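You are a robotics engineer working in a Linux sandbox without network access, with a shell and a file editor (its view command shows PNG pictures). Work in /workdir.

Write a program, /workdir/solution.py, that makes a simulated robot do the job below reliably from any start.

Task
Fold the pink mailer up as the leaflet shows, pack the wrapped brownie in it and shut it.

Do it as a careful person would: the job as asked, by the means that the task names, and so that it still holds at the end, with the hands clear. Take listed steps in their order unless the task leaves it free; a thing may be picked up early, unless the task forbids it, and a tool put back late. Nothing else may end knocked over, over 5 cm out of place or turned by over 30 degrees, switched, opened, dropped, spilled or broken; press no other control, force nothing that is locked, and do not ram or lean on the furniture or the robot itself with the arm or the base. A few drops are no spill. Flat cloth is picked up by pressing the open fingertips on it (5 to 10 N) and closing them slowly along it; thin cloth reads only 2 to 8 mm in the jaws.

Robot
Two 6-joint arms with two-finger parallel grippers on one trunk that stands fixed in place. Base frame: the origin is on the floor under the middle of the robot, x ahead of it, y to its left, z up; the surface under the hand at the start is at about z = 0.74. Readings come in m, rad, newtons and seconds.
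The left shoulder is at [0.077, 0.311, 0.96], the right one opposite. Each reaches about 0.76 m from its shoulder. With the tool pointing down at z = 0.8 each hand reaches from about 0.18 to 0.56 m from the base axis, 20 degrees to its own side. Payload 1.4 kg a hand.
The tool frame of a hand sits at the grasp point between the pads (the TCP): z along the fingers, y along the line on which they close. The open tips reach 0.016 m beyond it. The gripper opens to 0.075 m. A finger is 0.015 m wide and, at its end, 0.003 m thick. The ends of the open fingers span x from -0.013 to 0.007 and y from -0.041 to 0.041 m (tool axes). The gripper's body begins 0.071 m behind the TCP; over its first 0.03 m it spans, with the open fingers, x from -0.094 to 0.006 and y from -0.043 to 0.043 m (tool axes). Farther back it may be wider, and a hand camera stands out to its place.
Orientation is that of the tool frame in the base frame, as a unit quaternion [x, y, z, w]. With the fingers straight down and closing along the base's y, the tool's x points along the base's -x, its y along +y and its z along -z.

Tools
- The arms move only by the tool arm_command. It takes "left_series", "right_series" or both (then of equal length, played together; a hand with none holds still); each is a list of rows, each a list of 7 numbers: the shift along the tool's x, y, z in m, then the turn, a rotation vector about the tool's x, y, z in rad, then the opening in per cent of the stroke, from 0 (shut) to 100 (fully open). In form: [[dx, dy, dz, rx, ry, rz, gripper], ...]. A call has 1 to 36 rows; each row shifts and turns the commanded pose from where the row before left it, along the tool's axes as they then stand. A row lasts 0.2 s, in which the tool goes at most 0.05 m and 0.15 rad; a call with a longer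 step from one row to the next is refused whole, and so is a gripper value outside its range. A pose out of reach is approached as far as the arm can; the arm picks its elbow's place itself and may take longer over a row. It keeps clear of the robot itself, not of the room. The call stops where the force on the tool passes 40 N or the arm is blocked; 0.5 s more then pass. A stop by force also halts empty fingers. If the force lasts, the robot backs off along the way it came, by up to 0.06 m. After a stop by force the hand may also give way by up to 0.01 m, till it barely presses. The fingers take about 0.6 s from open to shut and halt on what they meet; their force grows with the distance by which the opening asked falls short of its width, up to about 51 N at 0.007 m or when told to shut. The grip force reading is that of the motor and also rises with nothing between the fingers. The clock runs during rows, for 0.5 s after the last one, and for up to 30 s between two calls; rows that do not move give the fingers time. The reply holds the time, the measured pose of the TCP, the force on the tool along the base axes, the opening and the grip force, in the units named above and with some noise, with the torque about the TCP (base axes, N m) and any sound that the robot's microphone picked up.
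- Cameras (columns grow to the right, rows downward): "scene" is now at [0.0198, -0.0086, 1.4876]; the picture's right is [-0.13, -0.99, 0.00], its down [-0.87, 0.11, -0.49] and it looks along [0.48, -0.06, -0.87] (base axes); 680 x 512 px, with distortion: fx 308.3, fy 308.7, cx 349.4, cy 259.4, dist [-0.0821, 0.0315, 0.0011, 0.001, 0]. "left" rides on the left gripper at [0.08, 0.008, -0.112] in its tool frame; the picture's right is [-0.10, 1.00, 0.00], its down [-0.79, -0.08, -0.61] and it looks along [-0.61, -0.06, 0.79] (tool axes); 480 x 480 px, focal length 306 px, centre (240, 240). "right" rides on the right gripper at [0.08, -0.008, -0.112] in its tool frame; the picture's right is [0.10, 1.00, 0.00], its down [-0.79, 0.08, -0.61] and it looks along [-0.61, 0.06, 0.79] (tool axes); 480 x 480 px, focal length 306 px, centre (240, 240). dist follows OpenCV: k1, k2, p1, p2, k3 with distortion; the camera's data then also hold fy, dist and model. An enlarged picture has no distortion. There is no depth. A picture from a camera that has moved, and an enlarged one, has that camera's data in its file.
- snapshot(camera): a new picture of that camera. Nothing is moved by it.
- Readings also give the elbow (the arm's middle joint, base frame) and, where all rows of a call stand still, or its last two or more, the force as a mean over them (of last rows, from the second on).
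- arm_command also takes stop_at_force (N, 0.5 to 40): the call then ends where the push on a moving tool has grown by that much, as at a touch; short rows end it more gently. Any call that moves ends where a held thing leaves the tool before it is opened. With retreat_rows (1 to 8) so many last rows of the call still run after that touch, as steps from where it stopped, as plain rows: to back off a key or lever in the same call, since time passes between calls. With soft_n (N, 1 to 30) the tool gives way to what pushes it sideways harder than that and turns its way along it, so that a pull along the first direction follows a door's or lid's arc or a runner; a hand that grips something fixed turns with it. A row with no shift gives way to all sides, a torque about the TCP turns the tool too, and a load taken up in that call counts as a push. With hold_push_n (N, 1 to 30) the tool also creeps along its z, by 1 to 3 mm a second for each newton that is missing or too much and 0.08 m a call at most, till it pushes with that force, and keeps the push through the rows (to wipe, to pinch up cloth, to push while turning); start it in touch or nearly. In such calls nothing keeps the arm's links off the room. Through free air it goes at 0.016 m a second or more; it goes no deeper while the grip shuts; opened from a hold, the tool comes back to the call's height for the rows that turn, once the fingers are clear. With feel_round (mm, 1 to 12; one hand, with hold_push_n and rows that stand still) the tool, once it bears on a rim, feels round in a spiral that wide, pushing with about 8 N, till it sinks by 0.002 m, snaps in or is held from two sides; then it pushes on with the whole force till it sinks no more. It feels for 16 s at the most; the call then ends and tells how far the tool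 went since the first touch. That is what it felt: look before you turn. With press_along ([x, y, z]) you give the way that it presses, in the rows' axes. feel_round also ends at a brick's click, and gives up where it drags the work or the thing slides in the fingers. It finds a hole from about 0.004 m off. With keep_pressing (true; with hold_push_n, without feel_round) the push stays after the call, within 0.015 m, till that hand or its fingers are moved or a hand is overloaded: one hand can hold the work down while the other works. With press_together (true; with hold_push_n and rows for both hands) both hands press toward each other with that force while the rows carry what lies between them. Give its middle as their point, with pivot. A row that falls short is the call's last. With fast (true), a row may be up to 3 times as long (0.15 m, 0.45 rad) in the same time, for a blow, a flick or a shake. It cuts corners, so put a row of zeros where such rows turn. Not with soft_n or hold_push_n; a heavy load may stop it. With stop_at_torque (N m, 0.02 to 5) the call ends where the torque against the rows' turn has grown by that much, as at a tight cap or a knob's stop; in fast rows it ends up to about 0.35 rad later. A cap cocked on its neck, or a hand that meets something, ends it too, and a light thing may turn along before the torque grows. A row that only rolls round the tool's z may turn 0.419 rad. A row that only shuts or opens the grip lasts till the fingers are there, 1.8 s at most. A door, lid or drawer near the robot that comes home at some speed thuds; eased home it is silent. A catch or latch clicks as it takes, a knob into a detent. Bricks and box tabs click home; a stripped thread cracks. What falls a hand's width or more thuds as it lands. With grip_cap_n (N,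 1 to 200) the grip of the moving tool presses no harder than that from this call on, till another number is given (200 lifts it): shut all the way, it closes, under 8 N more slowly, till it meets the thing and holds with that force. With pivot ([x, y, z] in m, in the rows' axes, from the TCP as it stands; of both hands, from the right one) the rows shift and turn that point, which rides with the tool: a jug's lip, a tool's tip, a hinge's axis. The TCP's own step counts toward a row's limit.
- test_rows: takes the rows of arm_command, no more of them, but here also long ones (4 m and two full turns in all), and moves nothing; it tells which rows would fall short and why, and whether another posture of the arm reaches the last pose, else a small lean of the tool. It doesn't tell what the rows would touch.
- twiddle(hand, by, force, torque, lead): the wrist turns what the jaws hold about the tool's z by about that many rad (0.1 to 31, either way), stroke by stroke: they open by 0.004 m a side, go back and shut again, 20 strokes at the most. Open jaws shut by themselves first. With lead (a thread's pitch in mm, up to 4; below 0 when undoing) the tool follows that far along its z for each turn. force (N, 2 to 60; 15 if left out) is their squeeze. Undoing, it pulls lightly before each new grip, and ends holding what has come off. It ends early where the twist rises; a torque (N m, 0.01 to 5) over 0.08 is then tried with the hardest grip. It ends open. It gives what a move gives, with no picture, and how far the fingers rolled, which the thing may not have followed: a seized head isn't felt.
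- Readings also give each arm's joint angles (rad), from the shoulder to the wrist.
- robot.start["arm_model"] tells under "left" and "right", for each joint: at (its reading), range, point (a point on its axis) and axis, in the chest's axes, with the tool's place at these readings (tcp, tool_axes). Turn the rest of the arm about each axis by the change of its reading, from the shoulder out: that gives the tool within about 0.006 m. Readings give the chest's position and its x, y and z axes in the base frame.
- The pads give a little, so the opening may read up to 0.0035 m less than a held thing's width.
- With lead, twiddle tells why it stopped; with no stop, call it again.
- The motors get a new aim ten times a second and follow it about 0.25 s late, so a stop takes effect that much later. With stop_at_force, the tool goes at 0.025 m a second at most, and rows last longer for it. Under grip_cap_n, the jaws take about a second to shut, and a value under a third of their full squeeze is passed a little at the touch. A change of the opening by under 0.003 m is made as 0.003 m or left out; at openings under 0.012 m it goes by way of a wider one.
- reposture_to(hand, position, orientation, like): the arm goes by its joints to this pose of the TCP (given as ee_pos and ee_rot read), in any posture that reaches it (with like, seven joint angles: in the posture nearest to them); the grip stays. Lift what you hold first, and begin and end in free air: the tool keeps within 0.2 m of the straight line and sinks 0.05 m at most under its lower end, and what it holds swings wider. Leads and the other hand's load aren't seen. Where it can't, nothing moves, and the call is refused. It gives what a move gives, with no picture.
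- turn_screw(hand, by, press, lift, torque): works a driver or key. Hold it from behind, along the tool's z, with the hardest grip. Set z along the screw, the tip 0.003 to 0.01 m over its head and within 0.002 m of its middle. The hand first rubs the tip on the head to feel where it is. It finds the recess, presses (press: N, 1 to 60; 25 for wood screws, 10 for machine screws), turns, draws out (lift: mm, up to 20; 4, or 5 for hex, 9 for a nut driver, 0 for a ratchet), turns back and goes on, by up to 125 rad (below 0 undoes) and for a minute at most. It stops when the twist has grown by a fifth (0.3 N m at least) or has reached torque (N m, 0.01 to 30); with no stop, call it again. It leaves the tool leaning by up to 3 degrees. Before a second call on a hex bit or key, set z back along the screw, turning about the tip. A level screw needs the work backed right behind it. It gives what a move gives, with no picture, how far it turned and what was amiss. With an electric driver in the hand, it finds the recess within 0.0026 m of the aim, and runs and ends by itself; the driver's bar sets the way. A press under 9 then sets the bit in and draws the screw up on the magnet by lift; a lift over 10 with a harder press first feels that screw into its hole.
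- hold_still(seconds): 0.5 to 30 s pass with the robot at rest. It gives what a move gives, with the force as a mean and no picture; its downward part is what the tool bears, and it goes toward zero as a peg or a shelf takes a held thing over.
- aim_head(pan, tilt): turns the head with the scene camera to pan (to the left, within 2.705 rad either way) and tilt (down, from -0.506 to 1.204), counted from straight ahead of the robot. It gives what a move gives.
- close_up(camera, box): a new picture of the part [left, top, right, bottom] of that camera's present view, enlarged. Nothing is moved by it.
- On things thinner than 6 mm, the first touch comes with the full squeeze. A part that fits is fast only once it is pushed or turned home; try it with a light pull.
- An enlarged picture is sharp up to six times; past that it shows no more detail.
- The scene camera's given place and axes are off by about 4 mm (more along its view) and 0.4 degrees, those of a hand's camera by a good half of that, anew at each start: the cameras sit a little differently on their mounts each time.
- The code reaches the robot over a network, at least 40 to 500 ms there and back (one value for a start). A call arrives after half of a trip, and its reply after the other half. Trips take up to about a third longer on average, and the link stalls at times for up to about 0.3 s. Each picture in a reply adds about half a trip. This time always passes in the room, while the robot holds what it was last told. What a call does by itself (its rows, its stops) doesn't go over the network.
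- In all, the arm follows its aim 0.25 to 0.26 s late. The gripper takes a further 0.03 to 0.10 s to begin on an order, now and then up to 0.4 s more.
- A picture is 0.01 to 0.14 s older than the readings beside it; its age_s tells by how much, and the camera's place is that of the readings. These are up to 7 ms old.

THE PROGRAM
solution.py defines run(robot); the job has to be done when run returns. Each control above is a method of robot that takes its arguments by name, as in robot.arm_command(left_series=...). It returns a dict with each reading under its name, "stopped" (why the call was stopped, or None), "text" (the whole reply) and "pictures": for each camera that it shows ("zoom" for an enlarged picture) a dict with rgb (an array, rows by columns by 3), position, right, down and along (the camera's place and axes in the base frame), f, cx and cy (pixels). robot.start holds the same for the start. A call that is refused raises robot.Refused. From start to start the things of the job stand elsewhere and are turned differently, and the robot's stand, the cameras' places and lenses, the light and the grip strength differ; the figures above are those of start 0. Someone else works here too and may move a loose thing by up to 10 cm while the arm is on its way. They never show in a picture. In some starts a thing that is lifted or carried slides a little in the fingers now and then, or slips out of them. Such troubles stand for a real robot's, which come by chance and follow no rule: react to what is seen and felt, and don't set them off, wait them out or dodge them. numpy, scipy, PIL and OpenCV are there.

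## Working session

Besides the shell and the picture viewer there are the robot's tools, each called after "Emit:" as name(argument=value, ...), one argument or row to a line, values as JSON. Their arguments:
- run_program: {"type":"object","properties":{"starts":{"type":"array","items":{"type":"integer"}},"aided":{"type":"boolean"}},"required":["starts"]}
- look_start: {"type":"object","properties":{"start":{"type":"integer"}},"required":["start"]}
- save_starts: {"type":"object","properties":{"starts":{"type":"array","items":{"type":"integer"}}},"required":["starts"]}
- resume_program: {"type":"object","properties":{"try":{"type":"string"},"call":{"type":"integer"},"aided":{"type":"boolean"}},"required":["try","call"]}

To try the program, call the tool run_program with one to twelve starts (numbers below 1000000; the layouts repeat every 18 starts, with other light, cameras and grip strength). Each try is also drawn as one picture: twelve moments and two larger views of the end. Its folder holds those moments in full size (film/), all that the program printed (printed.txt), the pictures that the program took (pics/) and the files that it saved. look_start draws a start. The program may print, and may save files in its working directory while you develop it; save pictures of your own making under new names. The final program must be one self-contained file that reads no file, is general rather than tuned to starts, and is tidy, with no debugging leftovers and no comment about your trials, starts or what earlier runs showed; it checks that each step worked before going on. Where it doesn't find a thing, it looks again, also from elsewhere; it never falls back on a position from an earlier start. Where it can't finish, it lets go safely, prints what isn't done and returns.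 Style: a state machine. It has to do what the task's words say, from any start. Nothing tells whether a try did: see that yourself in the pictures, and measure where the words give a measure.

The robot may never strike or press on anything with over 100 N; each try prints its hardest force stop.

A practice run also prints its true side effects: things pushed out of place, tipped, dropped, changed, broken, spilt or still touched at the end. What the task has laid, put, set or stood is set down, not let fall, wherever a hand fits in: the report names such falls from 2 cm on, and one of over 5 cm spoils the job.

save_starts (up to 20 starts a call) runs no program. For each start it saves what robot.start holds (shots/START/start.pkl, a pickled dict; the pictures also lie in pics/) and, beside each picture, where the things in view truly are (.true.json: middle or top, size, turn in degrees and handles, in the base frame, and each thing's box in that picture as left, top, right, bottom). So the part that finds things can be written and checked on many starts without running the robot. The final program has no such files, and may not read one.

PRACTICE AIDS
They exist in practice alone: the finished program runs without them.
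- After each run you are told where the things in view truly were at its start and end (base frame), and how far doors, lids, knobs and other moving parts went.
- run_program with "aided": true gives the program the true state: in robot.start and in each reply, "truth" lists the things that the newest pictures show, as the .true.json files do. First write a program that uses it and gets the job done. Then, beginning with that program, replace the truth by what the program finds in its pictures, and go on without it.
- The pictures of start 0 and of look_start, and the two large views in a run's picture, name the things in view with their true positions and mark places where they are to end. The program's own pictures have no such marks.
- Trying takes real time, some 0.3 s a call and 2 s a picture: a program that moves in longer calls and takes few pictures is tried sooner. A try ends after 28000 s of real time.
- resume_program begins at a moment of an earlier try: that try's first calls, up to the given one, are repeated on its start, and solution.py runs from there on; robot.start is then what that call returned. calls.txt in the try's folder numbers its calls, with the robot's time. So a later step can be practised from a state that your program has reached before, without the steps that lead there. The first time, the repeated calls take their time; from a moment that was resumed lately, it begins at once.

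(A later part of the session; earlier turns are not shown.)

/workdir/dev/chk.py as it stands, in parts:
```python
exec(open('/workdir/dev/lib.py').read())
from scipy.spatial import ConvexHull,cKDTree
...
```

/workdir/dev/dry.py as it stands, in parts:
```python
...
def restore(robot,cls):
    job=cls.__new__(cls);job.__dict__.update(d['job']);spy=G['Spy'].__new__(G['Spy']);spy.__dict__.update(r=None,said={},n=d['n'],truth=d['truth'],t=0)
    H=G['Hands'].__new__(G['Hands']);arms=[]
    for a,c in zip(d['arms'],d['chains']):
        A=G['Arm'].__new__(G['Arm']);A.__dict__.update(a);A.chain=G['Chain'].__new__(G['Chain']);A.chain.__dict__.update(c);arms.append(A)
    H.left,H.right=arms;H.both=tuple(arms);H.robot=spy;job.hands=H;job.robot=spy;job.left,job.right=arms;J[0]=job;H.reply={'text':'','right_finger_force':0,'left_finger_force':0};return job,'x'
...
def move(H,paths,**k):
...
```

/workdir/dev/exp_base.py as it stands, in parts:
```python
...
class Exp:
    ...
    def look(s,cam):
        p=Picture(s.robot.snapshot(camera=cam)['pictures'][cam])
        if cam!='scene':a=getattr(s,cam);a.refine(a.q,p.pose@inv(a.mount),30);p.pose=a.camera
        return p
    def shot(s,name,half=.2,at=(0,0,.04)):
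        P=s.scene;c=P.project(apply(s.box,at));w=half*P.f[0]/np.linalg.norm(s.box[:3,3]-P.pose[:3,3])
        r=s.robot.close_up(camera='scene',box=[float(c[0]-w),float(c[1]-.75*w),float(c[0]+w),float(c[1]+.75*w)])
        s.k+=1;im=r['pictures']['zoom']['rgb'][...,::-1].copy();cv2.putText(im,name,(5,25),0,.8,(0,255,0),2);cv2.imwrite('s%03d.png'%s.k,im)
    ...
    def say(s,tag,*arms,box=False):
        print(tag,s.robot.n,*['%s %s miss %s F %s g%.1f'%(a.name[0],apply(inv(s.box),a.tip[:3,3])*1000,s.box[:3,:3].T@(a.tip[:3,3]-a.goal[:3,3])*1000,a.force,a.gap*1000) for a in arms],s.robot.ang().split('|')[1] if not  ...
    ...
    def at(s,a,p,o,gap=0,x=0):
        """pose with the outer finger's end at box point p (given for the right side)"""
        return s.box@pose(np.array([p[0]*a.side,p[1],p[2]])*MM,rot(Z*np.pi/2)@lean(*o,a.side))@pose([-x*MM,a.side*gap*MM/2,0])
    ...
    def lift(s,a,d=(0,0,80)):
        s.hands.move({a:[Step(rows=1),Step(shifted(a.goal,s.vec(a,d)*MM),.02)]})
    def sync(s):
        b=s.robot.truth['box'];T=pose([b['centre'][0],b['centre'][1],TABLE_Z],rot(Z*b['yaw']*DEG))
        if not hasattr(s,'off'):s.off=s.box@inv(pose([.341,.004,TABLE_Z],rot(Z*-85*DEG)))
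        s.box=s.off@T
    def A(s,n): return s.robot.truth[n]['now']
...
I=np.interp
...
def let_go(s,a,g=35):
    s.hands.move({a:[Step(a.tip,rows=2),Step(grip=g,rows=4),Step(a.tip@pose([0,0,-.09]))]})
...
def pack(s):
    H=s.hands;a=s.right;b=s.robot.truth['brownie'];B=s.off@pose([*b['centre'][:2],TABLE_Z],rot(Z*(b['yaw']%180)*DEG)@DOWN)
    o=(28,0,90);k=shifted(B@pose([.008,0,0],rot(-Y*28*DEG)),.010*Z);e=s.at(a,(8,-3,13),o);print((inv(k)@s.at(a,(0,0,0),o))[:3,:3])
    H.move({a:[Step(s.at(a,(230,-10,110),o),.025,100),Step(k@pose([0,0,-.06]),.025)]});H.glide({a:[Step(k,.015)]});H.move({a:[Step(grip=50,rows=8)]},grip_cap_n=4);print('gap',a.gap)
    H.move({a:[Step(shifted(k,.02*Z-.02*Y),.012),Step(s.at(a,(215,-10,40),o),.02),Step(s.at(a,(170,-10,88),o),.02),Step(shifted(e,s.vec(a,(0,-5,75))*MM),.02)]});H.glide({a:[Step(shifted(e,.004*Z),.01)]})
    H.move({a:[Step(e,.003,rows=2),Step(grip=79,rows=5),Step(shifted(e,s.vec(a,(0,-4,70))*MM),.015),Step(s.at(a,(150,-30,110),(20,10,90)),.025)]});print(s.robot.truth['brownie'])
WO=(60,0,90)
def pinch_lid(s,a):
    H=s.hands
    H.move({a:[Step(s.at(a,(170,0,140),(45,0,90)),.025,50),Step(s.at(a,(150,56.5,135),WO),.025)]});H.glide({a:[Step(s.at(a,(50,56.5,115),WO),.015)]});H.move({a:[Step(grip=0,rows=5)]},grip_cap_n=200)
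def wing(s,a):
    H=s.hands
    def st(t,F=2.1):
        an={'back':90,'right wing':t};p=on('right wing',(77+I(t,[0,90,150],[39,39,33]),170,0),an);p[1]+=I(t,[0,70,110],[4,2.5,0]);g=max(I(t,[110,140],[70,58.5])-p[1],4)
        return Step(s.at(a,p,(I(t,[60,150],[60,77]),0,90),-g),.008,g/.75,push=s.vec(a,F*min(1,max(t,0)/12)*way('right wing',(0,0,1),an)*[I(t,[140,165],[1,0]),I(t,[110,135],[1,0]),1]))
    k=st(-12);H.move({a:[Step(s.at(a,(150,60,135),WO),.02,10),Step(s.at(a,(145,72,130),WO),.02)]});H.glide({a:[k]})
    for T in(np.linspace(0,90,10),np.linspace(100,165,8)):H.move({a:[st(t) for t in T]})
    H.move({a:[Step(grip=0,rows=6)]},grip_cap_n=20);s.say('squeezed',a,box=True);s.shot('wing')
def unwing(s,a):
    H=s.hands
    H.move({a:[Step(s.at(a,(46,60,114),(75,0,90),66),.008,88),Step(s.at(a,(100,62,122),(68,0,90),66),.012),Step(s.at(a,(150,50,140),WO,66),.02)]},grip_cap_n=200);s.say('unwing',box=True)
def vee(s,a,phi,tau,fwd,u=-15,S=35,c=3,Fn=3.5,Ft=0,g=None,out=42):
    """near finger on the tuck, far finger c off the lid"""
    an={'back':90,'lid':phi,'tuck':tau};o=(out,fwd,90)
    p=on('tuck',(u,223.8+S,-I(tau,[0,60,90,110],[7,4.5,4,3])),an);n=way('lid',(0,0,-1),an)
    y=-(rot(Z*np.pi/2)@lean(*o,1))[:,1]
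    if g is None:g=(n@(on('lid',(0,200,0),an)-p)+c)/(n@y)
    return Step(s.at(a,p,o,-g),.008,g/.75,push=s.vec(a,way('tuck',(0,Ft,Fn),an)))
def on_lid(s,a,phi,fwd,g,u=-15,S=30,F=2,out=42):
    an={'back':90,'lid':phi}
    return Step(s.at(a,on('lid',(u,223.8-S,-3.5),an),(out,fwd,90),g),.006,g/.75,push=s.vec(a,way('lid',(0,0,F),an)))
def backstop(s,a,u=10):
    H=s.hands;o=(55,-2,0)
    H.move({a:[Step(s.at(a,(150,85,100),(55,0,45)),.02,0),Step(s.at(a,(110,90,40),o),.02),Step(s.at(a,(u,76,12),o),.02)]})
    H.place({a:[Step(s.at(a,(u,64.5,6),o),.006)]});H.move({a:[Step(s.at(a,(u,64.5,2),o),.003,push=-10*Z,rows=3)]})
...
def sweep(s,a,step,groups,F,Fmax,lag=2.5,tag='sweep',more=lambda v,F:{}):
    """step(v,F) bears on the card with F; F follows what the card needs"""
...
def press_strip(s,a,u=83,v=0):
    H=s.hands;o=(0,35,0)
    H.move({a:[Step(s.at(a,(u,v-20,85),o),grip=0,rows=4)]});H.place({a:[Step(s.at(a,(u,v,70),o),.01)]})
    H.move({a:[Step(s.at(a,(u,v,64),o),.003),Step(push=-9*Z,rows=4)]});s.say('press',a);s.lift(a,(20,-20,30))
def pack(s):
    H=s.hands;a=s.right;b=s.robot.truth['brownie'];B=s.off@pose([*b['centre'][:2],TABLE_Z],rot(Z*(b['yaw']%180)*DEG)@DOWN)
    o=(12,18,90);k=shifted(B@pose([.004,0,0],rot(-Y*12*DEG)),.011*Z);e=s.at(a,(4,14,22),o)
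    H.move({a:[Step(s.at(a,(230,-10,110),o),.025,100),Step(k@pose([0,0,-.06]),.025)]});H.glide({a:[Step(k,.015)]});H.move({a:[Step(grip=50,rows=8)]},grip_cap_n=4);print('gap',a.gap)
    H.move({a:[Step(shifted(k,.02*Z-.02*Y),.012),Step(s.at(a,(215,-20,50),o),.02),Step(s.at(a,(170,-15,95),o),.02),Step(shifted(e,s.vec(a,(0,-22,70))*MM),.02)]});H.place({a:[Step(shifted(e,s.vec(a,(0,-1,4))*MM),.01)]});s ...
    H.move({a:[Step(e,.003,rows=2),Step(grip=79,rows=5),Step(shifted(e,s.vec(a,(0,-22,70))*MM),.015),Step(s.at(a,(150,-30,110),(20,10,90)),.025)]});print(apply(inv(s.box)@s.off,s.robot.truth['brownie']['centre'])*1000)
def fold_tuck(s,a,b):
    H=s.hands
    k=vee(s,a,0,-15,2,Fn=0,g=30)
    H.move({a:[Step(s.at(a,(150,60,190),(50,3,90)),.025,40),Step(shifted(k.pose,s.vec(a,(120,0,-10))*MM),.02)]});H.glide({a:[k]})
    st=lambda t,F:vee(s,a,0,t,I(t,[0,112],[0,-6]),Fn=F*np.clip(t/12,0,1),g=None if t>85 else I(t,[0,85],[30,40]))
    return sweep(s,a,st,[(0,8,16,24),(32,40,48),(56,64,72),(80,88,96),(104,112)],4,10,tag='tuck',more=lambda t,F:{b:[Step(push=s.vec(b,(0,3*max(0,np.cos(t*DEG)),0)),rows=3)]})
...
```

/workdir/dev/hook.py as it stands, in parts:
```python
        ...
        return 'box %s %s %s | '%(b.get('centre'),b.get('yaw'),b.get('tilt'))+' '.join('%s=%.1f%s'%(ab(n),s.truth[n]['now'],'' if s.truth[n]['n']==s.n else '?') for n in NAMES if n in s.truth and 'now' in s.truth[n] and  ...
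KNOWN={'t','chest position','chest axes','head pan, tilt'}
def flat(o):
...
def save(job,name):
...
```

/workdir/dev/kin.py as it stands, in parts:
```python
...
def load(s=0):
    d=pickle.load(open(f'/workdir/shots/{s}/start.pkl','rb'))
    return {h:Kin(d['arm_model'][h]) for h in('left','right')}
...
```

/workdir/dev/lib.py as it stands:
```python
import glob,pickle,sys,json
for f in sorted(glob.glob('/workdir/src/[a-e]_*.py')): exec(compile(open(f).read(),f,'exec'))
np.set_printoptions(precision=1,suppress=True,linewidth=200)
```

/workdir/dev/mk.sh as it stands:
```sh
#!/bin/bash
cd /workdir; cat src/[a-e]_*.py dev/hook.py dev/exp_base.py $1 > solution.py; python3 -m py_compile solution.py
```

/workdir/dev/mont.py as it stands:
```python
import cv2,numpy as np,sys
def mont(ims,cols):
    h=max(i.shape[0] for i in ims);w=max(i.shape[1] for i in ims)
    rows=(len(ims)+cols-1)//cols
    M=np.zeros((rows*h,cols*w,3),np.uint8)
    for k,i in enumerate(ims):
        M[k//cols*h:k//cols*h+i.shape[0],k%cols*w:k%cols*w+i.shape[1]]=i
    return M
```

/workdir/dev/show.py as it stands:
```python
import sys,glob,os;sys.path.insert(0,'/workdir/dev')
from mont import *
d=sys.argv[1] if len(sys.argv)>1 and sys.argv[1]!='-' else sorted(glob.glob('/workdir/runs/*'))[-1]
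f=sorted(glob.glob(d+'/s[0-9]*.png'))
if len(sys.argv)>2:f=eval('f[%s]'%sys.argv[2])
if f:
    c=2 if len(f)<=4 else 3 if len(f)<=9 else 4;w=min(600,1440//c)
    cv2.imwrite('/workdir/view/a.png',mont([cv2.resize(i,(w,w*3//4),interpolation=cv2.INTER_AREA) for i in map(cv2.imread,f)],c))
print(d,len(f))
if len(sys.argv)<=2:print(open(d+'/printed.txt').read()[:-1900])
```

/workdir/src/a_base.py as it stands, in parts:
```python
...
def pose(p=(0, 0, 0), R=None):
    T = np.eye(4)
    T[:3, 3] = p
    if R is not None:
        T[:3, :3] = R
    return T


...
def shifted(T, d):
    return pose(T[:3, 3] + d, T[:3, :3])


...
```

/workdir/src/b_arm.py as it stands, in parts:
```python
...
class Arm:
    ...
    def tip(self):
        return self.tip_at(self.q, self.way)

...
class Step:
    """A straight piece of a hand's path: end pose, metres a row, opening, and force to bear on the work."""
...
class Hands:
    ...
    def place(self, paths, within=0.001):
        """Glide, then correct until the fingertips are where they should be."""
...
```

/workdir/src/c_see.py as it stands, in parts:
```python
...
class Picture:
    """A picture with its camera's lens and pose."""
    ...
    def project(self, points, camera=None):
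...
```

Emit:
resume_program(
  try="045_start5",
  call=244,
  aided=true,
)

```text
start 5: the program crashed; ended at 671 s after 15 calls; force stops 0; side effects: mailer right inner is still touched; mailer left side is still touched; mailer left inner is still touched; picture: runs/049_start5/film.png
truly, at the start (base frame, m): pink mailer middle [0.341, 0.004, 0.741], turned -85.0 degrees; wrapped brownie middle [0.446, -0.252, 0.754], turned -179.0 degrees; pink mailer inside top [0.345, 0.005, 0.743], turned -85.0 degrees; pink mailer left outer wall middle [0.33, 0.121, 0.741], turned to -0.0 degrees (shut 90.0, open 0.0); pink mailer left wall top middle [0.327, 0.153, 0.741], turned to 0.0 degrees (shut 90.0, open 0.0); pink mailer left front ear middle [0.247, 0.106, 0.741], turned to -0.0 degrees (shut 90.0, open 0.0); pink mailer left inner wall middle [0.324, 0.185, 0.741], turned to 0.0 degrees (shut 90.0, open 0.0); pink mailer left back ear middle [0.415, 0.121, 0.741], turned to 0.0 degrees (shut 90.0, open 0.0); pink mailer front wall middle [0.256, -0.003, 0.741], turned to 0.0 degrees (shut 90.0, open 0.0); pink mailer back wall middle [0.426, 0.012, 0.741], turned to -0.0 degrees (shut 90.0, open 0.0); pink mailer left lid wing middle [0.501, 0.117, 0.741], turned to 0.0 degrees (shut 90.0, open 0.0); pink mailer lid middle [0.509, 0.02, 0.741], turned to -0.0 degrees (shut 90.0, open 0.0); pink mailer right outer wall middle [0.351, -0.113, 0.741], turned to -0.0 degrees (shut 90.0, open 0.0); pink mailer right front ear middle [0.267, -0.113, 0.741], turned to -0.0 degrees (shut 90.0, open 0.0); pink mailer right back ear middle [0.434, -0.098, 0.741], turned to 0.0 degrees (shut 90.0, open 0.0); pink mailer right wall top middle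 [0.354, -0.145, 0.741], turned to 0.0 degrees (shut 90.0, open 0.0)
truly, at the end (base frame, m): pink mailer middle [0.417, 0.012, 0.742], turned -79.0 degrees; wrapped brownie middle [0.512, -0.194, 0.754], turned -90.0 degrees; pink mailer inside top [0.421, 0.013, 0.743], turned -79.0 degrees; pink mailer left inner wall middle [0.401, 0.092, 0.772], turned to 100.2 degrees (shut 90.0, open 0.0); pink mailer left outer wall middle [0.4, 0.099, 0.771], turned to 90.3 degrees (shut 90.0, open 0.0); pink mailer left wall top middle [0.401, 0.095, 0.8], turned to 80.2 degrees (shut 90.0, open 0.0); pink mailer left front ear middle [0.369, 0.089, 0.77], turned to 89.8 degrees (shut 90.0, open 0.0); pink mailer right inner wall middle [0.436, -0.084, 0.797], turned to 74.0 degrees (shut 90.0, open 0.0); pink mailer right back ear middle [0.465, -0.066, 0.769], turned to 87.2 degrees (shut 90.0, open 0.0); pink mailer right wall top middle [0.442, -0.112, 0.789], turned to 47.4 degrees (shut 90.0, open 0.0); pink mailer right front ear middle [0.402, -0.079, 0.77], turned to 86.7 degrees (shut 90.0, open 0.0); pink mailer right outer wall middle [0.438, -0.093, 0.763], turned to 48.6 degrees (shut 90.0, open 0.0); pink mailer right lid wing middle [0.49, -0.073, 0.855], turned to 0.3 degrees (shut 90.0, open 0.0); pink mailer lid middle [0.471, 0.023, 0.854], turned to -0.2 degrees (shut 90.0, open 0.0); pink mailer back wall middle [0.472, 0.023, 0.771], turned to 90.9 degrees (shut 90.0, open 0.0); pink mailer front wall middle [0.361, 0.001, 0.77], turned to 88.4 degrees (shut 90.0, open 0.0)
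truly, parts that move: pink mailer left outer wall turns from 90 (shut) to 0 (open) degrees: -0 at the start, -0 to 90.4 on the way, 90.3 at the end; pink mailer left wall top turns from 90 (shut) to 0 (open) degrees: 0 at the start, 0 to 80.5 on the way, 80.2 at the end; pink mailer left front ear turns from 90 (shut) to 0 (open) degrees: -0 at the start, -0 to 89.9 on the way, 89.8 at the end; pink mailer left inner wall turns from 90 (shut) to 0 (open) degrees: 0 at the start, 0 to 100.3 on the way, 100.2 at the end; pink mailer left back ear turns from 90 (shut) to 0 (open) degrees: 0 at the start, 0 to 89.9 on the way, 89.8 at the end; pink mailer front wall turns from 90 (shut) to 0 (open) degrees: 0 at the start, 0 to 88.4 on the way, 88.4 at the end; pink mailer back wall turns from 90 (shut) to 0 (open) degrees: -0 at the start, -0 to 91 on the way, 90.9 at the end; pink mailer left lid wing turns from 90 (shut) to 0 (open) degrees: 0 at the start, -1.9 to 0 on the way, -1.9 at the end
restored /workdir/state/sides_244_616.7_242955682.pkl 0.0130
light 250 r [85.9  4.3 30.9] miss [ 0.9 -0.7  0.9] F [-4.9 -4.7  2.6] g9.7  front=88.2 back=91.0 RFE=89.5? RBE=89.5? RO=89.8 RT=69.5 RI=108.7 LFE=89.9 LBE=89.8 LW=-1.9 LO=90.4 LT=80.5 LI=100.0
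drag 251 r [86.1  3.7 28.9] miss [ 1.1 -1.3  8.9] F [-4.7 -2.1 20.3] g9.5  
open 252  RO=51.9 RT=54.5 RI=63.1
light 258 r [74.  22.6 60.3] miss [-11.   17.6  30.3] F [-5.2 -1.6 16.5] g25.7  RO=47.3 RT=63.9 RI=56.7
   >> 259 ['stops so far: 1', 'stopped in row 10 (right hand): the arm was blocked; the commanded pose is now the measured one']
Traceback (most recent call last):
  File "solution.py", line 809, in run
    seat(s,R,cap);s.sync()
    ~~~~^^^^^^^^^
  File "solution.py", line 803, in seat
    H.move({a:[Step(s.at(a,(85,5,w-10),o),.003,push=-1.5*cap*Z,rows=5),Step(push=-1.5*cap*Z,rows=2)]});s.say('drag',a)
    ~~~~~~^^^^^^^^^^^^^^^^^^^^^^^^^^^^^^^^^^^^^^^^^^^^^^^^^^^^^^^^^^^^^^^^^^^^^^^^^^^^^^^^^^^^^^^^^^^^
  File "solution.py", line 292, in move
    raise Trouble("the arms were " + stop)
<run_path>.Trouble: the arms were stopped in row 10 (right hand): the arm was blocked; the commanded pose is now the measured one
```

```bash
cd /workdir && cat > dev/e.py <<'EOF'
def run(robot):
    s,tag=restore(robot,Exp)
    L,R=s.left,s.right;H=s.hands;s.sync();a=R
    o=(0,38,0);k=s.at(a,(85,5,20),o)
    H.move({a:[Step(k@pose([0,0,-.08]),.025,40)]});H.place({a:[Step(k,.015)]})
    for cap in(4,7,11):
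        H.move({a:[Step(grip=0,rows=8)]},grip_cap_n=cap);s.say('cap%d %.1f'%(cap,H.reply['right_finger_force']),a)
        w0=a.tip[2,3];T=a.goal
        for F in(10,15,21):
            H.move({a:[Step(push=-F*Z,rows=3)]});s.say(' F%d'%F,a)
            if a.tip[2,3]<w0-.004:break
        H.move({a:[Step(shifted(T,Z*(a.tip[2,3]-w0)),push=-2*Z,rows=3)]})
        if s.A('right top')>79.5:break
    H.move({a:[Step(a.tip,rows=2),Step(grip=26,rows=4),Step(a.tip@pose([0,0,-.07]))]},grip_cap_n=200);s.say('open')
    if 75<s.A('right top')<79.5:press_strip(s,R)
    save(s,'sides')
EOF
dev/mk.sh dev/e.py
```

```text
(no output)
```

Emit:
resume_program(
  try="045_start5",
  call=244,
  aided=true,
)

```text
start 5: the program ran to its end; ended at 637 s after 9 calls; force stops 0; side effects: mailer left side is still touched; mailer left inner is still touched; picture: runs/050_start5/film.png
truly, at the start (base frame, m): pink mailer middle [0.341, 0.004, 0.741], turned -85.0 degrees; wrapped brownie middle [0.446, -0.252, 0.754], turned -179.0 degrees; pink mailer inside top [0.345, 0.005, 0.743], turned -85.0 degrees; pink mailer left outer wall middle [0.33, 0.121, 0.741], turned to -0.0 degrees (shut 90.0, open 0.0); pink mailer left wall top middle [0.327, 0.153, 0.741], turned to 0.0 degrees (shut 90.0, open 0.0); pink mailer left front ear middle [0.247, 0.106, 0.741], turned to -0.0 degrees (shut 90.0, open 0.0); pink mailer left inner wall middle [0.324, 0.185, 0.741], turned to 0.0 degrees (shut 90.0, open 0.0); pink mailer left back ear middle [0.415, 0.121, 0.741], turned to 0.0 degrees (shut 90.0, open 0.0); pink mailer front wall middle [0.256, -0.003, 0.741], turned to 0.0 degrees (shut 90.0, open 0.0); pink mailer back wall middle [0.426, 0.012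, 0.741], turned to -0.0 degrees (shut 90.0, open 0.0); pink mailer left lid wing middle [0.501, 0.117, 0.741], turned to 0.0 degrees (shut 90.0, open 0.0); pink mailer lid middle [0.509, 0.02, 0.741], turned to -0.0 degrees (shut 90.0, open 0.0); pink mailer right outer wall middle [0.351, -0.113, 0.741], turned to -0.0 degrees (shut 90.0, open 0.0); pink mailer right front ear middle [0.267, -0.113, 0.741], turned to -0.0 degrees (shut 90.0, open 0.0); pink mailer right back ear middle [0.434, -0.098, 0.741], turned to 0.0 degrees (shut 90.0, open 0.0); pink mailer right wall top middle [0.354, -0.145, 0.741], turned to 0.0 degrees (shut 90.0, open 0.0)
truly, at the end (base frame, m): pink mailer middle [0.397, -0.002, 0.741], turned -86.0 degrees; wrapped brownie middle [0.512, -0.194, 0.754], turned -90.0 degrees; pink mailer inside top [0.401, -0.002, 0.743], turned -86.0 degrees; pink mailer left inner wall middle [0.391, 0.079, 0.772], turned to 100.1 degrees (shut 90.0, open 0.0); pink mailer left outer wall middle [0.39, 0.086, 0.771], turned to 90.3 degrees (shut 90.0, open 0.0); pink mailer left wall top middle [0.39, 0.082, 0.8], turned to 80.4 degrees (shut 90.0, open 0.0); pink mailer left front ear middle [0.358, 0.08, 0.77], turned to 89.8 degrees (shut 90.0, open 0.0); pink mailer right wall top middle [0.403, -0.087, 0.8], turned to 81.4 degrees (shut 90.0, open 0.0); pink mailer right front ear middle [0.371, -0.089, 0.77], turned to 89.5 degrees (shut 90.0, open 0.0); pink mailer right inner wall middle [0.403, -0.083, 0.772], turned to 97.8 degrees (shut 90.0, open 0.0); pink mailer right outer wall middle [0.404, -0.09, 0.771], turned to 89.6 degrees (shut 90.0, open 0.0); pink mailer front wall middle [0.34, -0.006, 0.77], turned to 88.7 degrees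 (shut 90.0, open 0.0); pink mailer left lid wing middle [0.445, 0.1, 0.855], turned to -1.9 degrees (shut 90.0, open 0.0); pink mailer right lid wing middle [0.459, -0.096, 0.855], turned to 0.3 degrees (shut 90.0, open 0.0); pink mailer back wall middle [0.453, 0.002, 0.771], turned to 90.9 degrees (shut 90.0, open 0.0); pink mailer lid middle [0.452, 0.002, 0.854], turned to -0.2 degrees (shut 90.0, open 0.0)
truly, parts that move: pink mailer left outer wall turns from 90 (shut) to 0 (open) degrees: -0 at the start, -0 to 90.4 on the way, 90.3 at the end; pink mailer left wall top turns from 90 (shut) to 0 (open) degrees: 0 at the start, 0 to 80.5 on the way, 80.4 at the end; pink mailer left front ear turns from 90 (shut) to 0 (open) degrees: -0 at the start, -0 to 89.9 on the way, 89.8 at the end; pink mailer left inner wall turns from 90 (shut) to 0 (open) degrees: 0 at the start, 0 to 100.1 on the way, 100.1 at the end; pink mailer left back ear turns from 90 (shut) to 0 (open) degrees: 0 at the start, 0 to 89.9 on the way, 89.8 at the end; pink mailer front wall turns from 90 (shut) to 0 (open) degrees: 0 at the start, 0 to 88.7 on the way, 88.7 at the end; pink mailer back wall turns from 90 (shut) to 0 (open) degrees: -0 at the start, -0 to 91 on the way, 90.9 at the end; pink mailer left lid wing turns from 90 (shut) to 0 (open) degrees: 0 at the start, -1.9 to 0 on the way, -1.9 at the end
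restored /workdir/state/sides_244_616.7_242955682.pkl 0.0130
cap4 6.0 250 r [86.3  4.9 22. ] miss [ 1.3 -0.1  2. ] F [-4.7 -5.8  3. ] g9.5  front=88.2 back=91.0 RFE=89.5? RBE=89.5? RO=90.0 RT=70.5 RI=109.6 LFE=89.9 LBE=89.8 LW=-1.9 LO=90.4 LT=80.5 LI=100.0
   >> 251 ['heard: click, click']
 F10 251 r [86.5  0.7 13.4] miss [ 1.5 -4.3 -6.6] F [-2.2 -1.9  8. ] g9.9  RT=80.5 RI=99.8
open 253  RI=97.8
== ckpt sides call 253 t 637.1
```

```bash
cd /workdir
cat >> dev/exp_base.py <<'EOF'
def close(s,a,b):
    H=s.hands
    H.move({b:[Step(s.at(b,(46,60,114),(75,0,90),66),.008,88),Step(s.at(b,(100,62,122),(68,0,90),66),.012),Step(s.at(b,(150,62,125),WO,66),.02)]},grip_cap_n=200);s.say('unwing',box=True);s.sync()
    backstop(s,b);s.say('stop',b,box=True);s.shot('stop');s.sync();save(s,'stop')
    for P in(np.linspace(5,30,6),np.linspace(35,55,5),(60,65,70)):
        H.move({a:[vee(s,a,p,114,I(p,[0,70],[-6,35]),Ft=1.3,c=I(p,[40,70],[3,0])) for p in P]});s.say('swing',a,box=True)
    s.shot('in')
    if s.A('lid')<55:return
    H.move({a:[on_lid(s,a,72,20,48),on_lid(s,a,75,5,60)]});s.say('over',a,box=True);s.shot('over')
    H.move({a:[on_lid(s,a,90,5,60,F=4),on_lid(s,a,90,5,60,F=10),Step(push=-10*Z,rows=3)]});s.say('shut',a,box=True);s.shot('shut')
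    s.lift(a,(30,0,70));s.say('free',box=True);s.lift(b,(80,30,40));s.say('free',box=True);s.shot('end')
EOF
cat > dev/e.py <<'EOF'
def run(robot):
    s,tag=restore(robot,Exp)
    L,R=s.left,s.right;H=s.hands;s.sync()
    H.move({R:[Step(s.at(R,(200,-20,130),(30,15,60)),.025)]});let_go(s,L);H.move({L:[Step(s.at(L,(200,-20,130),(30,15,60)),.025)]});s.sync()
    pack(s);s.sync();save(s,'packed')
    pinch_lid(s,L);s.sync();H.move({R:[Step(s.at(R,(170,0,140),(45,0,90)),.025,10)]})
    wing(s,R);H.move({L:[Step(grip=12,rows=3),Step(s.at(L,(140,57,135),WO),.02)]});wing(s,L);unwing(s,R);s.sync();save(s,'wings')
    fold_tuck(s,R,L);s.shot('tuck',.25,(0,0,.1));save(s,'tuck')
    if s.A('tuck')>95:close(s,R,L)
EOF
dev/mk.sh dev/e.py && python3 dev/dry.py sides
```

```text
move 2 line [48, 819, 733] plate16 
move 3 line [48, 819] plate15 
dry ok 32 moves
```

Emit:
resume_program(
  try="050_start5",
  call=253,
  aided=true,
)

```text
start 5: the program ran to its end; ended at 764 s after 55 calls; force stops 0; side effects: mailer lid is still touched; mailer flap is still touched; mailer back is still touched; picture: runs/051_start5/film.png
truly, at the start (base frame, m): pink mailer middle [0.341, 0.004, 0.741], turned -85.0 degrees; wrapped brownie middle [0.446, -0.252, 0.754], turned -179.0 degrees; pink mailer inside top [0.345, 0.005, 0.743], turned -85.0 degrees; pink mailer left outer wall middle [0.33, 0.121, 0.741], turned to -0.0 degrees (shut 90.0, open 0.0); pink mailer left wall top middle [0.327, 0.153, 0.741], turned to 0.0 degrees (shut 90.0, open 0.0); pink mailer left front ear middle [0.247, 0.106, 0.741], turned to -0.0 degrees (shut 90.0, open 0.0); pink mailer left inner wall middle [0.324, 0.185, 0.741], turned to 0.0 degrees (shut 90.0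, open 0.0); pink mailer left back ear middle [0.415, 0.121, 0.741], turned to 0.0 degrees (shut 90.0, open 0.0); pink mailer front wall middle [0.256, -0.003, 0.741], turned to 0.0 degrees (shut 90.0, open 0.0); pink mailer back wall middle [0.426, 0.012, 0.741], turned to -0.0 degrees (shut 90.0, open 0.0); pink mailer left lid wing middle [0.501, 0.117, 0.741], turned to 0.0 degrees (shut 90.0, open 0.0); pink mailer lid middle [0.509, 0.02, 0.741], turned to -0.0 degrees (shut 90.0, open 0.0); pink mailer right outer wall middle [0.351, -0.113, 0.741], turned to -0.0 degrees (shut 90.0, open 0.0); pink mailer right front ear middle [0.267, -0.113, 0.741], turned to -0.0 degrees (shut 90.0, open 0.0); pink mailer right back ear middle [0.434, -0.098, 0.741], turned to 0.0 degrees (shut 90.0, open 0.0); pink mailer right wall top middle [0.354, -0.145, 0.741], turned to 0.0 degrees (shut 90.0, open 0.0)
truly, at the end (base frame, m): pink mailer middle [0.403, -0.007, 0.742], turned -83.0 degrees; wrapped brownie middle [0.411, -0.007, 0.757], turned -86.0 degrees; pink mailer inside top [0.406, -0.007, 0.743], turned -83.0 degrees; pink mailer tuck flap middle [0.366, -0.012, 0.839], turned to 115.8 degrees (shut 90.0, open 0.0); pink mailer back wall middle [0.459, 0.0, 0.771], turned to 90.1 degrees (shut 90.0, open 0.0); pink mailer lid middle [0.415, -0.006, 0.832], turned to 53.7 degrees (shut 90.0, open 0.0); pink mailer left lid wing middle [0.392, 0.064, 0.816], turned to 103.4 degrees (shut 90.0, open 0.0); pink mailer front wall middle [0.346, -0.015, 0.77], turned to 89.6 degrees (shut 90.0, open 0.0); pink mailer left inner wall middle [0.392, 0.074, 0.772], turned to 98.8 degrees (shut 90.0, open 0.0); pink mailer right lid wing middle [0.411, -0.079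, 0.816], turned to 103.3 degrees (shut 90.0, open 0.0); pink mailer left outer wall middle [0.391, 0.081, 0.771], turned to 89.6 degrees (shut 90.0, open 0.0); pink mailer left wall top middle [0.392, 0.077, 0.8], turned to 80.4 degrees (shut 90.0, open 0.0); pink mailer left front ear middle [0.36, 0.073, 0.769], turned to 89.5 degrees (shut 90.0, open 0.0); mailer leaflet middle [0.85, 0.007, 0.873], turned -86.0 degrees
truly, parts that move: pink mailer left outer wall turns from 90 (shut) to 0 (open) degrees: -0 at the start, -0 to 90.4 on the way, 89.6 at the end; pink mailer left wall top turns from 90 (shut) to 0 (open) degrees: 0 at the start, 0 to 80.5 on the way, 80.4 at the end; pink mailer left front ear turns from 90 (shut) to 0 (open) degrees: -0 at the start, -0 to 89.9 on the way, 89.5 at the end; pink mailer left inner wall turns from 90 (shut) to 0 (open) degrees: 0 at the start, 0 to 100.1 on the way, 98.8 at the end; pink mailer left back ear turns from 90 (shut) to 0 (open) degrees: 0 at the start, 0 to 89.9 on the way, 89.5 at the end; pink mailer front wall turns from 90 (shut) to 0 (open) degrees: 0 at the start, 0 to 89.6 on the way, 89.6 at the end; pink mailer back wall turns from 90 (shut) to 0 (open) degrees: -0 at the start, -0 to 91.3 on the way, 90.1 at the end; pink mailer left lid wing turns from 90 (shut) to 0 (open) degrees: 0 at the start, -1.9 to 172 on the way, 103.4 at the end
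restored /workdir/state/sides_253_637.1_245573463.pkl 0.0000
gap 0.0519
low 264 r [ 5.3  6.1 24.5] miss [ 1.3 -6.9 -1.5] F [-6.6 -6.2  0.9] g51.9 box [0.397, -0.002, 0.741] -86.0 0 | front=89.1 back=90.9 RFE=89.5? RBE=89.5? RO=89.6 RT=81.4 RI=97.8 LFE=89.5 LBE=89.5 LW=-1.9 LO=89.6 LT=80.3 LI=98.9
[ 1.6  8.9 17. ]
== ckpt packed call 266 t 674.2
squeezed 275 r [ 48.2  53.8 113.3] miss [ 2.6  1.3 -1.7] F [-10.1   0.    3.1] g5.9 box [0.396, 0.001, 0.742] -86.0 0 | RW=172.0
squeezed 282 l [-49.3  55.  111.9] miss [-3.8  2.5 -3.1] F [-7.9  4.5  4.1] g7.0 box [0.396, 0.004, 0.742] -86.0 0 | LW=172.0
unwing 284 box [0.399, -0.002, 0.741] -83.0 0 | RW=103.4
== ckpt wings call 284 t 717.1
tuck 24 F4.0 m-1.0 287 r [ -9.1  62.5 208. ] miss [ 6.2 -3.   4.5] F [18.6  5.3  4.6] g33.0  tuck=10.2
tuck 48 F3.9 m11.9 288 r [ -8.8  59.1 206.7] miss [ 6.8  6.5 10.2] F [17.1  5.   5.2] g35.6  tuck=12.2
tuck 48 F5.1 m10.1 289 r [ -9.   56.8 206.3] miss [6.6 4.2 9.9] F [16.6  4.4  6.7] g35.4  lid=1.6 tuck=13.8
tuck 48 F6.1 m7.6 290 r [ -8.8  54.3 205.3] miss [6.8 1.6 8.8] F [9.7 0.8 3.8] g35.4  tuck=16.3
tuck 48 F6.8 m7.3 291 r [ -8.8  53.9 205.1] miss [6.8 1.3 8.6] F [10.3  1.6  4.7] g35.4  
tuck 72 F7.6 m2.3 293 r [ -9.8  38.1 188.6] miss [ 6.1 -6.1  4.4] F [11.   2.8  6.7] g38.3  tuck=54.5
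tuck 96 F7.8 m-14.9 294 r [ -9.2  29.4 152.8] miss [  7.  -11.6 -16.2] F [-1.4  0.1  5.9] g38.5  tuck=114.9
tuck 112 F5.5 m-2.5 295 r [-10.4  35.2 153. ] miss [ 6.  -6.5 -5.4] F [-14.8  -6.4   2.7] g38.7  lid=-0.1
== ckpt tuck call 296 t 737.7
unwing 297 box [0.402, -0.006, 0.742] -81.0 0 | lid=3.0 LW=107.8
stop 303 l [-13.3  65.6  -0.9] miss [-3.3  1.1 -2.9] F [-1.5  2.2 14.3] g0.0 box [0.403, -0.005, 0.741] -81.0 0 | 
== ckpt stop call 304 t 754.8
swing 305 r [ -9.9   7.9 144.4] miss [ 2.3  9.9 12.8] F [9.  3.7 2.4] g42.0 box [0.402, -0.008, 0.741] -82.0 0 | lid=16.0 tuck=112.1 LW=103.4
swing 306 r [-11.8 -11.3 119.5] miss [-3.7 11.8 23.1] F [5.4 2.5 2.7] g45.5 box [0.403, -0.008, 0.741] -82.0 0 | lid=34.9 tuck=115.8
swing 307 r [-12.9 -19.4  93.3] miss [-7.8  7.6 20.6] F [-2.4 -1.5 10.3] g50.6 box [0.403, -0.007, 0.742] -83.0 0 | lid=53.6
```

```bash
cd /workdir && cat >> dev/exp_base.py <<'EOF'
def swing(s,a):
    H=s.hands
    F=sweep(s,a,lambda p,F:vee(s,a,p,114,I(p,[0,70],[-6,35]),Fn=4.5,Ft=F,c=I(p,[40,70],[3,0])),[(5,10,15),(20,25,30),(35,40,45),(50,55),(60,65),(68,71)],3,8,tag='swing')
    s.shot('in')
    if s.A('lid')<62:return
    H.move({a:[on_lid(s,a,73,20,48,F=F),on_lid(s,a,76,5,60,F=F)]});s.say('over',a,box=True);s.shot('over')
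    H.move({a:[on_lid(s,a,90,5,60,F=6),on_lid(s,a,90,5,60,F=12),Step(push=-12*Z,rows=3)]});s.say('shut',a,box=True);s.shot('shut')
    s.lift(a,(30,0,70));s.say('free',box=True);s.lift(s.left,(80,30,40));s.say('free',box=True);s.shot('end')
EOF
cat > dev/e.py <<'EOF'
def run(robot):
    s,tag=restore(robot,Exp)
    L,R=s.left,s.right;H=s.hands;s.sync()
    swing(s,R)
EOF
dev/mk.sh dev/e.py && python3 dev/dry.py stop
```

```text
dry ok 6 moves
```

Emit:
resume_program(
  try="051_start5",
  call=304,
  aided=true,
)

```text
start 5: the program ran to its end; ended at 791 s after 22 calls; force stops 0; side effects: none; picture: runs/052_start5/film.png
truly, at the start (base frame, m): pink mailer middle [0.341, 0.004, 0.741], turned -85.0 degrees; wrapped brownie middle [0.446, -0.252, 0.754], turned -179.0 degrees; pink mailer inside top [0.345, 0.005, 0.743], turned -85.0 degrees; pink mailer left outer wall middle [0.33, 0.121, 0.741], turned to -0.0 degrees (shut 90.0, open 0.0); pink mailer left wall top middle [0.327, 0.153, 0.741], turned to 0.0 degrees (shut 90.0, open 0.0); pink mailer left front ear middle [0.247, 0.106, 0.741], turned to -0.0 degrees (shut 90.0, open 0.0); pink mailer left inner wall middle [0.324, 0.185, 0.741], turned to 0.0 degrees (shut 90.0, open 0.0); pink mailer left back ear middle [0.415, 0.121, 0.741], turned to 0.0 degrees (shut 90.0, open 0.0); pink mailer front wall middle [0.256, -0.003, 0.741], turned to 0.0 degrees (shut 90.0, open 0.0); pink mailer back wall middle [0.426, 0.012, 0.741], turned to -0.0 degrees (shut 90.0, open 0.0); pink mailer left lid wing middle [0.501, 0.117, 0.741], turned to 0.0 degrees (shut 90.0, open 0.0); pink mailer lid middle [0.509, 0.02, 0.741], turned to -0.0 degrees (shut 90.0, open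 0.0); pink mailer right outer wall middle [0.351, -0.113, 0.741], turned to -0.0 degrees (shut 90.0, open 0.0); pink mailer right front ear middle [0.267, -0.113, 0.741], turned to -0.0 degrees (shut 90.0, open 0.0); pink mailer right back ear middle [0.434, -0.098, 0.741], turned to 0.0 degrees (shut 90.0, open 0.0); pink mailer right wall top middle [0.354, -0.145, 0.741], turned to 0.0 degrees (shut 90.0, open 0.0)
truly, at the end (base frame, m): pink mailer middle [0.398, -0.004, 0.741], turned -84.0 degrees; pink mailer left wall top middle [0.39, 0.08, 0.8], turned to 80.5 degrees (shut 90.0, open 0.0); pink mailer left outer wall middle [0.39, 0.084, 0.771], turned to 89.6 degrees (shut 90.0, open 0.0); pink mailer left inner wall middle [0.39, 0.077, 0.772], turned to 98.7 degrees (shut 90.0, open 0.0); pink mailer left lid wing middle [0.392, 0.067, 0.776], turned to 103.2 degrees (shut 90.0, open 0.0); pink mailer lid middle [0.399, -0.004, 0.797], turned to 91.5 degrees (shut 90.0, open 0.0); pink mailer back wall middle [0.454, 0.001, 0.771], turned to 90.9 degrees (shut 90.0, open 0.0); pink mailer right wall top middle [0.406, -0.089, 0.8], turned to 81.4 degrees (shut 90.0, open 0.0); pink mailer front wall middle [0.342, -0.01, 0.77], turned to 89.3 degrees (shut 90.0, open 0.0); pink mailer tuck flap middle [0.345, -0.01, 0.769], turned to 88.0 degrees (shut 90.0, open 0.0); pink mailer left front ear middle [0.358, 0.077, 0.769], turned to 89.5 degrees (shut 90.0, open 0.0); pink mailer right front ear middle [0.375, -0.092, 0.769], turned to 89.5 degrees (shut 90.0, open 0.0); pink mailer right inner wall middle [0.406, -0.085, 0.772], turned to 97.8 degrees (shut 90.0, open 0.0); pink mailer right outer wall middle [0.407, -0.092, 0.771], turned to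 89.6 degrees (shut 90.0, open 0.0); mailer leaflet middle [0.85, 0.007, 0.873], turned -86.0 degrees
truly, parts that move: pink mailer left outer wall turns from 90 (shut) to 0 (open) degrees: -0 at the start, -0 to 90.4 on the way, 89.6 at the end; pink mailer left wall top turns from 90 (shut) to 0 (open) degrees: 0 at the start, 0 to 80.5 on the way, 80.5 at the end; pink mailer left front ear turns from 90 (shut) to 0 (open) degrees: -0 at the start, -0 to 89.8 on the way, 89.5 at the end; pink mailer left inner wall turns from 90 (shut) to 0 (open) degrees: 0 at the start, 0 to 100.1 on the way, 98.7 at the end; pink mailer left back ear turns from 90 (shut) to 0 (open) degrees: 0 at the start, 0 to 0 on the way, 0 at the end; pink mailer front wall turns from 90 (shut) to 0 (open) degrees: 0 at the start, 0 to 89.7 on the way, 89.3 at the end; pink mailer back wall turns from 90 (shut) to 0 (open) degrees: -0 at the start, -0 to 91.3 on the way, 90.9 at the end; pink mailer left lid wing turns from 90 (shut) to 0 (open) degrees: 0 at the start, -1.9 to 172 on the way, 103.2 at the end
restored /workdir/state/stop_304_754.8_245882594.pkl 0.0020
swing 15 F3.0 m-6.4 305 r [ -9.2  11.5 144.9] miss [ 5.2 -6.3 -2.4] F [9.9 3.2 3.4] g38.7  front=89.6 back=91.3 lid=15.3 tuck=111.8 RFE=89.5? RBE=89.5? RW=103.3 RO=89.6 RT=81.4 RI=97.8 LFE=89.5 LBE=89.5? LW=103.4 LO=89.6 LT=80.4 LI=98.8
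swing 30 F2.5 m6.3 306 r [ -7.1   1.6 136.8] miss [5.1 3.6 5.2] F [8.5 1.9 2.8] g42.0  lid=21.7
swing 30 F2.9 m5.8 307 r [ -7.    1.7 136. ] miss [5.2 3.8 4.4] F [9.8 2.8 2.8] g42.0  tuck=114.0
swing 30 F3.4 m4.8 308 r [ -6.7   1.3 135.2] miss [5.5 3.3 3.6] F [6.7 3.2 2.2] g41.1  
swing 30 F3.7 m4.8 309 r [ -6.6   1.2 135.2] miss [5.6 3.2 3.6] F [6.9 3.  2.9] g41.4  
swing 45 F4.1 m3.2 311 r [ -4.5 -15.3 114.4] miss [5.3 1.2 2.9] F [6.4 3.8 2.3] g42.9  lid=39.4
swing 45 F4.3 m3.1 312 r [ -4.5 -15.3 114.4] miss [5.3 1.3 2.9] F [6.2 2.6 1.3] g42.9  
swing 45 F4.6 m2.8 313 r [ -4.5 -15.5 114. ] miss [5.3 1.1 2.5] F [4.8 2.5 1.4] g42.9  
swing 45 F4.8 m2.7 314 r [ -4.4 -15.5 114. ] miss [5.4 1.1 2.5] F [5.3 3.6 1.4] g42.9  
swing 55 F5.0 m0.1 316 r [ -2.4 -25.7  97.1] miss [ 5.6 -2.6  0.7] F [5.2 3.9 1.1] g47.1  lid=53.8 tuck=107.3
swing 65 F5.0 m-2.4 317 r [ -0.9 -28.6  78.3] miss [ 5.2 -2.2 -2.4] F [-1.9 -0.7  7.5] g51.3  lid=67.1 tuck=105.4
swing 71 F4.8 m2.3 318 r [  1.2 -24.1  73.6] miss [6.1 2.6 2.5] F [-1.4 -1.3  8.1] g51.7  lid=69.0 tuck=114.2
over 320 r [ -7.8 -63.1  69.6] miss [  8.9 -13.9 -12. ] F [-8.  -3.2  3. ] g58.7 box [0.397, -0.006, 0.741] -84.0 0 | lid=83.8 tuck=95.3
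shut 322 r [ -7.9 -64.2  57.2] miss [  8.8 -11.5  -5.3] F [ 1.  -4.1 18.4] g58.3 box [0.397, -0.006, 0.741] -84.0 0 | lid=91.5 tuck=88.0
free 324 box [0.398, -0.004, 0.741] -84.0 0 | 
free 325 box [0.398, -0.004, 0.741] -84.0 0 |
```

```bash
cd /workdir && python3 dev/show.py - :
```

```text
/workdir/runs/052_start5 4
```

View /workdir/view/a.png

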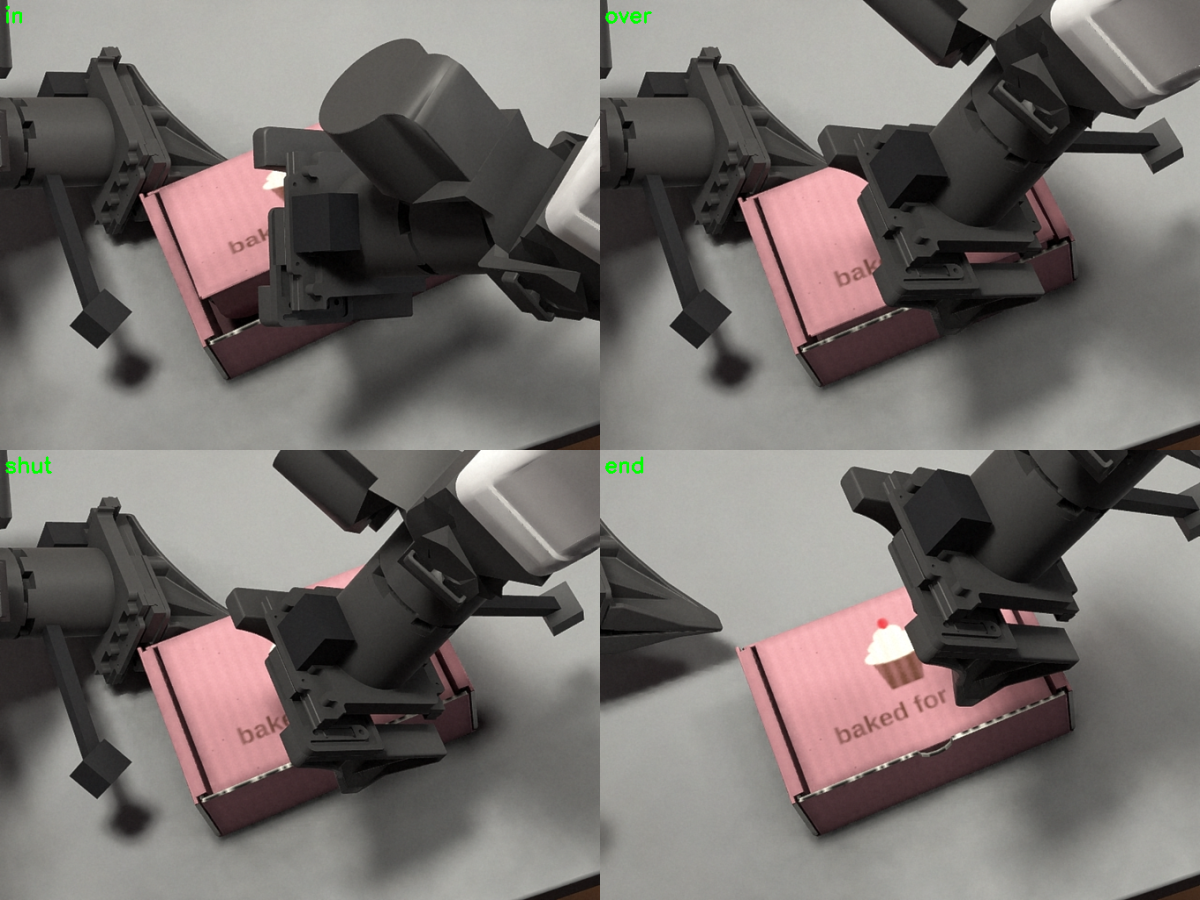

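```bash
cd /workdir && cat > dev/t.py <<'EOF'
exec(open('/workdir/dev/lib.py').read())
import json
ims=[]
for k in range(18):
    st=pickle.load(open('/workdir/shots/%d/start.pkl'%k,'rb'));p=Picture(st['pictures']['scene'])
    gx,gy=np.meshgrid(np.arange(0,.95,.004),np.arange(.7,-.6,-.004));G=np.stack([gx,gy,np.full(gx.shape,.74)],-1)
    im=cv2.remap(p.rgb[...,::-1],p.project(G).astype(np.float32),None,cv2.INTER_LINEAR)
    for x in(.2,.4,.6):cv2.line(im,(int(x/.004),0),(int(x/.004),325),(0,255,0),1)
    for y in(.3,0,-.3):cv2.line(im,(0,int((.7-y)/.004)),(240,int((.7-y)/.004)),(0,255,0),1)
    cv2.putText(im,str(k),(3,18),0,.6,(0,255,255),2);ims.append(im)
    import glob
    T=json.load(open(glob.glob('/workdir/shots/%d/pics/*scene*.true.json'%k)[0]));T=T if isinstance(T,list) else T['things']
    d={t['name']:t for t in T};f=lambda n:(d[n]['centre'][:2],d[n].get('yaw')) if n in d else None
    print(k,f('pink mailer'),f('wrapped brownie'),f('mailer leaflet'),np.round(st['head pan, tilt'],2),np.round(st['left_ee_pos'],2),np.round(st['right_ee_pos'],2))
cv2.imwrite('/workdir/view/a.png',np.vstack([np.hstack(ims[i*6:i*6+6]) for i in range(3)]))
EOF
python3 dev/t.py
```

```text
0 ([0.442, 0.072], -61.0) ([0.462, -0.224], -48.0) None [-0.1  1.1] [0.3 0.5 1. ] [ 0.3 -0.1  1. ]
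1 ([0.492, 0.169], -133.0) ([0.389, -0.106], 154.0) None [0.1 1.1] [0.3 0.2 1. ] [ 0.3 -0.1  0.9]
2 ([0.346, -0.044], -30.0) ([0.451, -0.24], 140.0) None [-0.1  1.1] [0.3 0.1 0.9] [ 0.3 -0.2  0.9]
3 ([0.302, 0.141], -56.0) ([0.418, -0.154], -139.0) None [-0.1  1.2] [0.4 0.3 0.9] [ 0.3 -0.4  1. ]
4 ([0.286, 0.053], -108.0) ([0.37, -0.178], 26.0) None [-0.   1.2] [0.3 0.2 1. ] [ 0.4 -0.2  0.9]
5 ([0.341, 0.004], -85.0) ([0.446, -0.252], -179.0) None [-0.3  1.1] [0.3 0.1 0.9] [ 0.3 -0.6  0.9]
6 ([0.421, 0.089], -58.0) ([0.394, -0.152], 127.0) None [-0.   0.9] [0.3 0.2 1. ] [ 0.3 -0.1  0.9]
7 ([0.411, 0.009], -97.0) ([0.539, -0.218], -10.0) None [0.1 1. ] [0.3 0.1 1. ] [ 0.3 -0.6  0.9]
8 ([0.346, 0.251], -116.0) ([0.334, -0.067], 96.0) None [0.4 1.1] [0.3 0.4 1. ] [0.3 0.  0.9]
9 ([0.4, 0.116], -62.0) ([0.362, -0.11], -123.0) None [-0.1  1.1] [0.3 0.2 0.9] [ 0.3 -0.1  0.9]
10 ([0.364, 0.242], -61.0) ([0.493, -0.058], 177.0) None [0.1 1. ] [0.3 0.3 0.9] [ 0.3 -0.4  0.9]
11 ([0.365, 0.229], -114.0) ([0.378, -0.164], 58.0) None [0.1 1.1] [0.4 0.3 0.9] [ 0.3 -0.   0.9]
12 ([0.334, 0.189], -89.0) ([0.285, -0.19], 100.0) None [-0.2  1. ] [0.4 0.2 0.9] [ 0.3 -0.   0.9]
13 ([0.307, 0.13], -82.0) ([0.398, -0.175], 126.0) None [-0.1  1.1] [0.4 0.3 0.9] [ 0.3 -0.1  1. ]
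14 ([0.389, 0.278], -121.0) ([0.266, -0.038], 8.0) None [0.2 1.1] [0.3 0.3 0.9] [0.3 0.  0.9]
15 ([0.415, 0.213], -74.0) ([0.461, -0.103], -77.0) None [0.1 1. ] [0.3 0.2 1. ] [ 0.3 -0.4  0.9]
16 ([0.38, 0.103], -54.0) ([0.266, -0.247], -98.0) None [-0.2  1.1] [0.3 0.2 0.9] [ 0.3 -0.1  0.9]
17 ([0.375, 0.113], -86.0) ([0.528, -0.116], 172.0) None [-0.1  1.2] [0.3 0.2 0.9] [ 0.3 -0.4  1. ]
```

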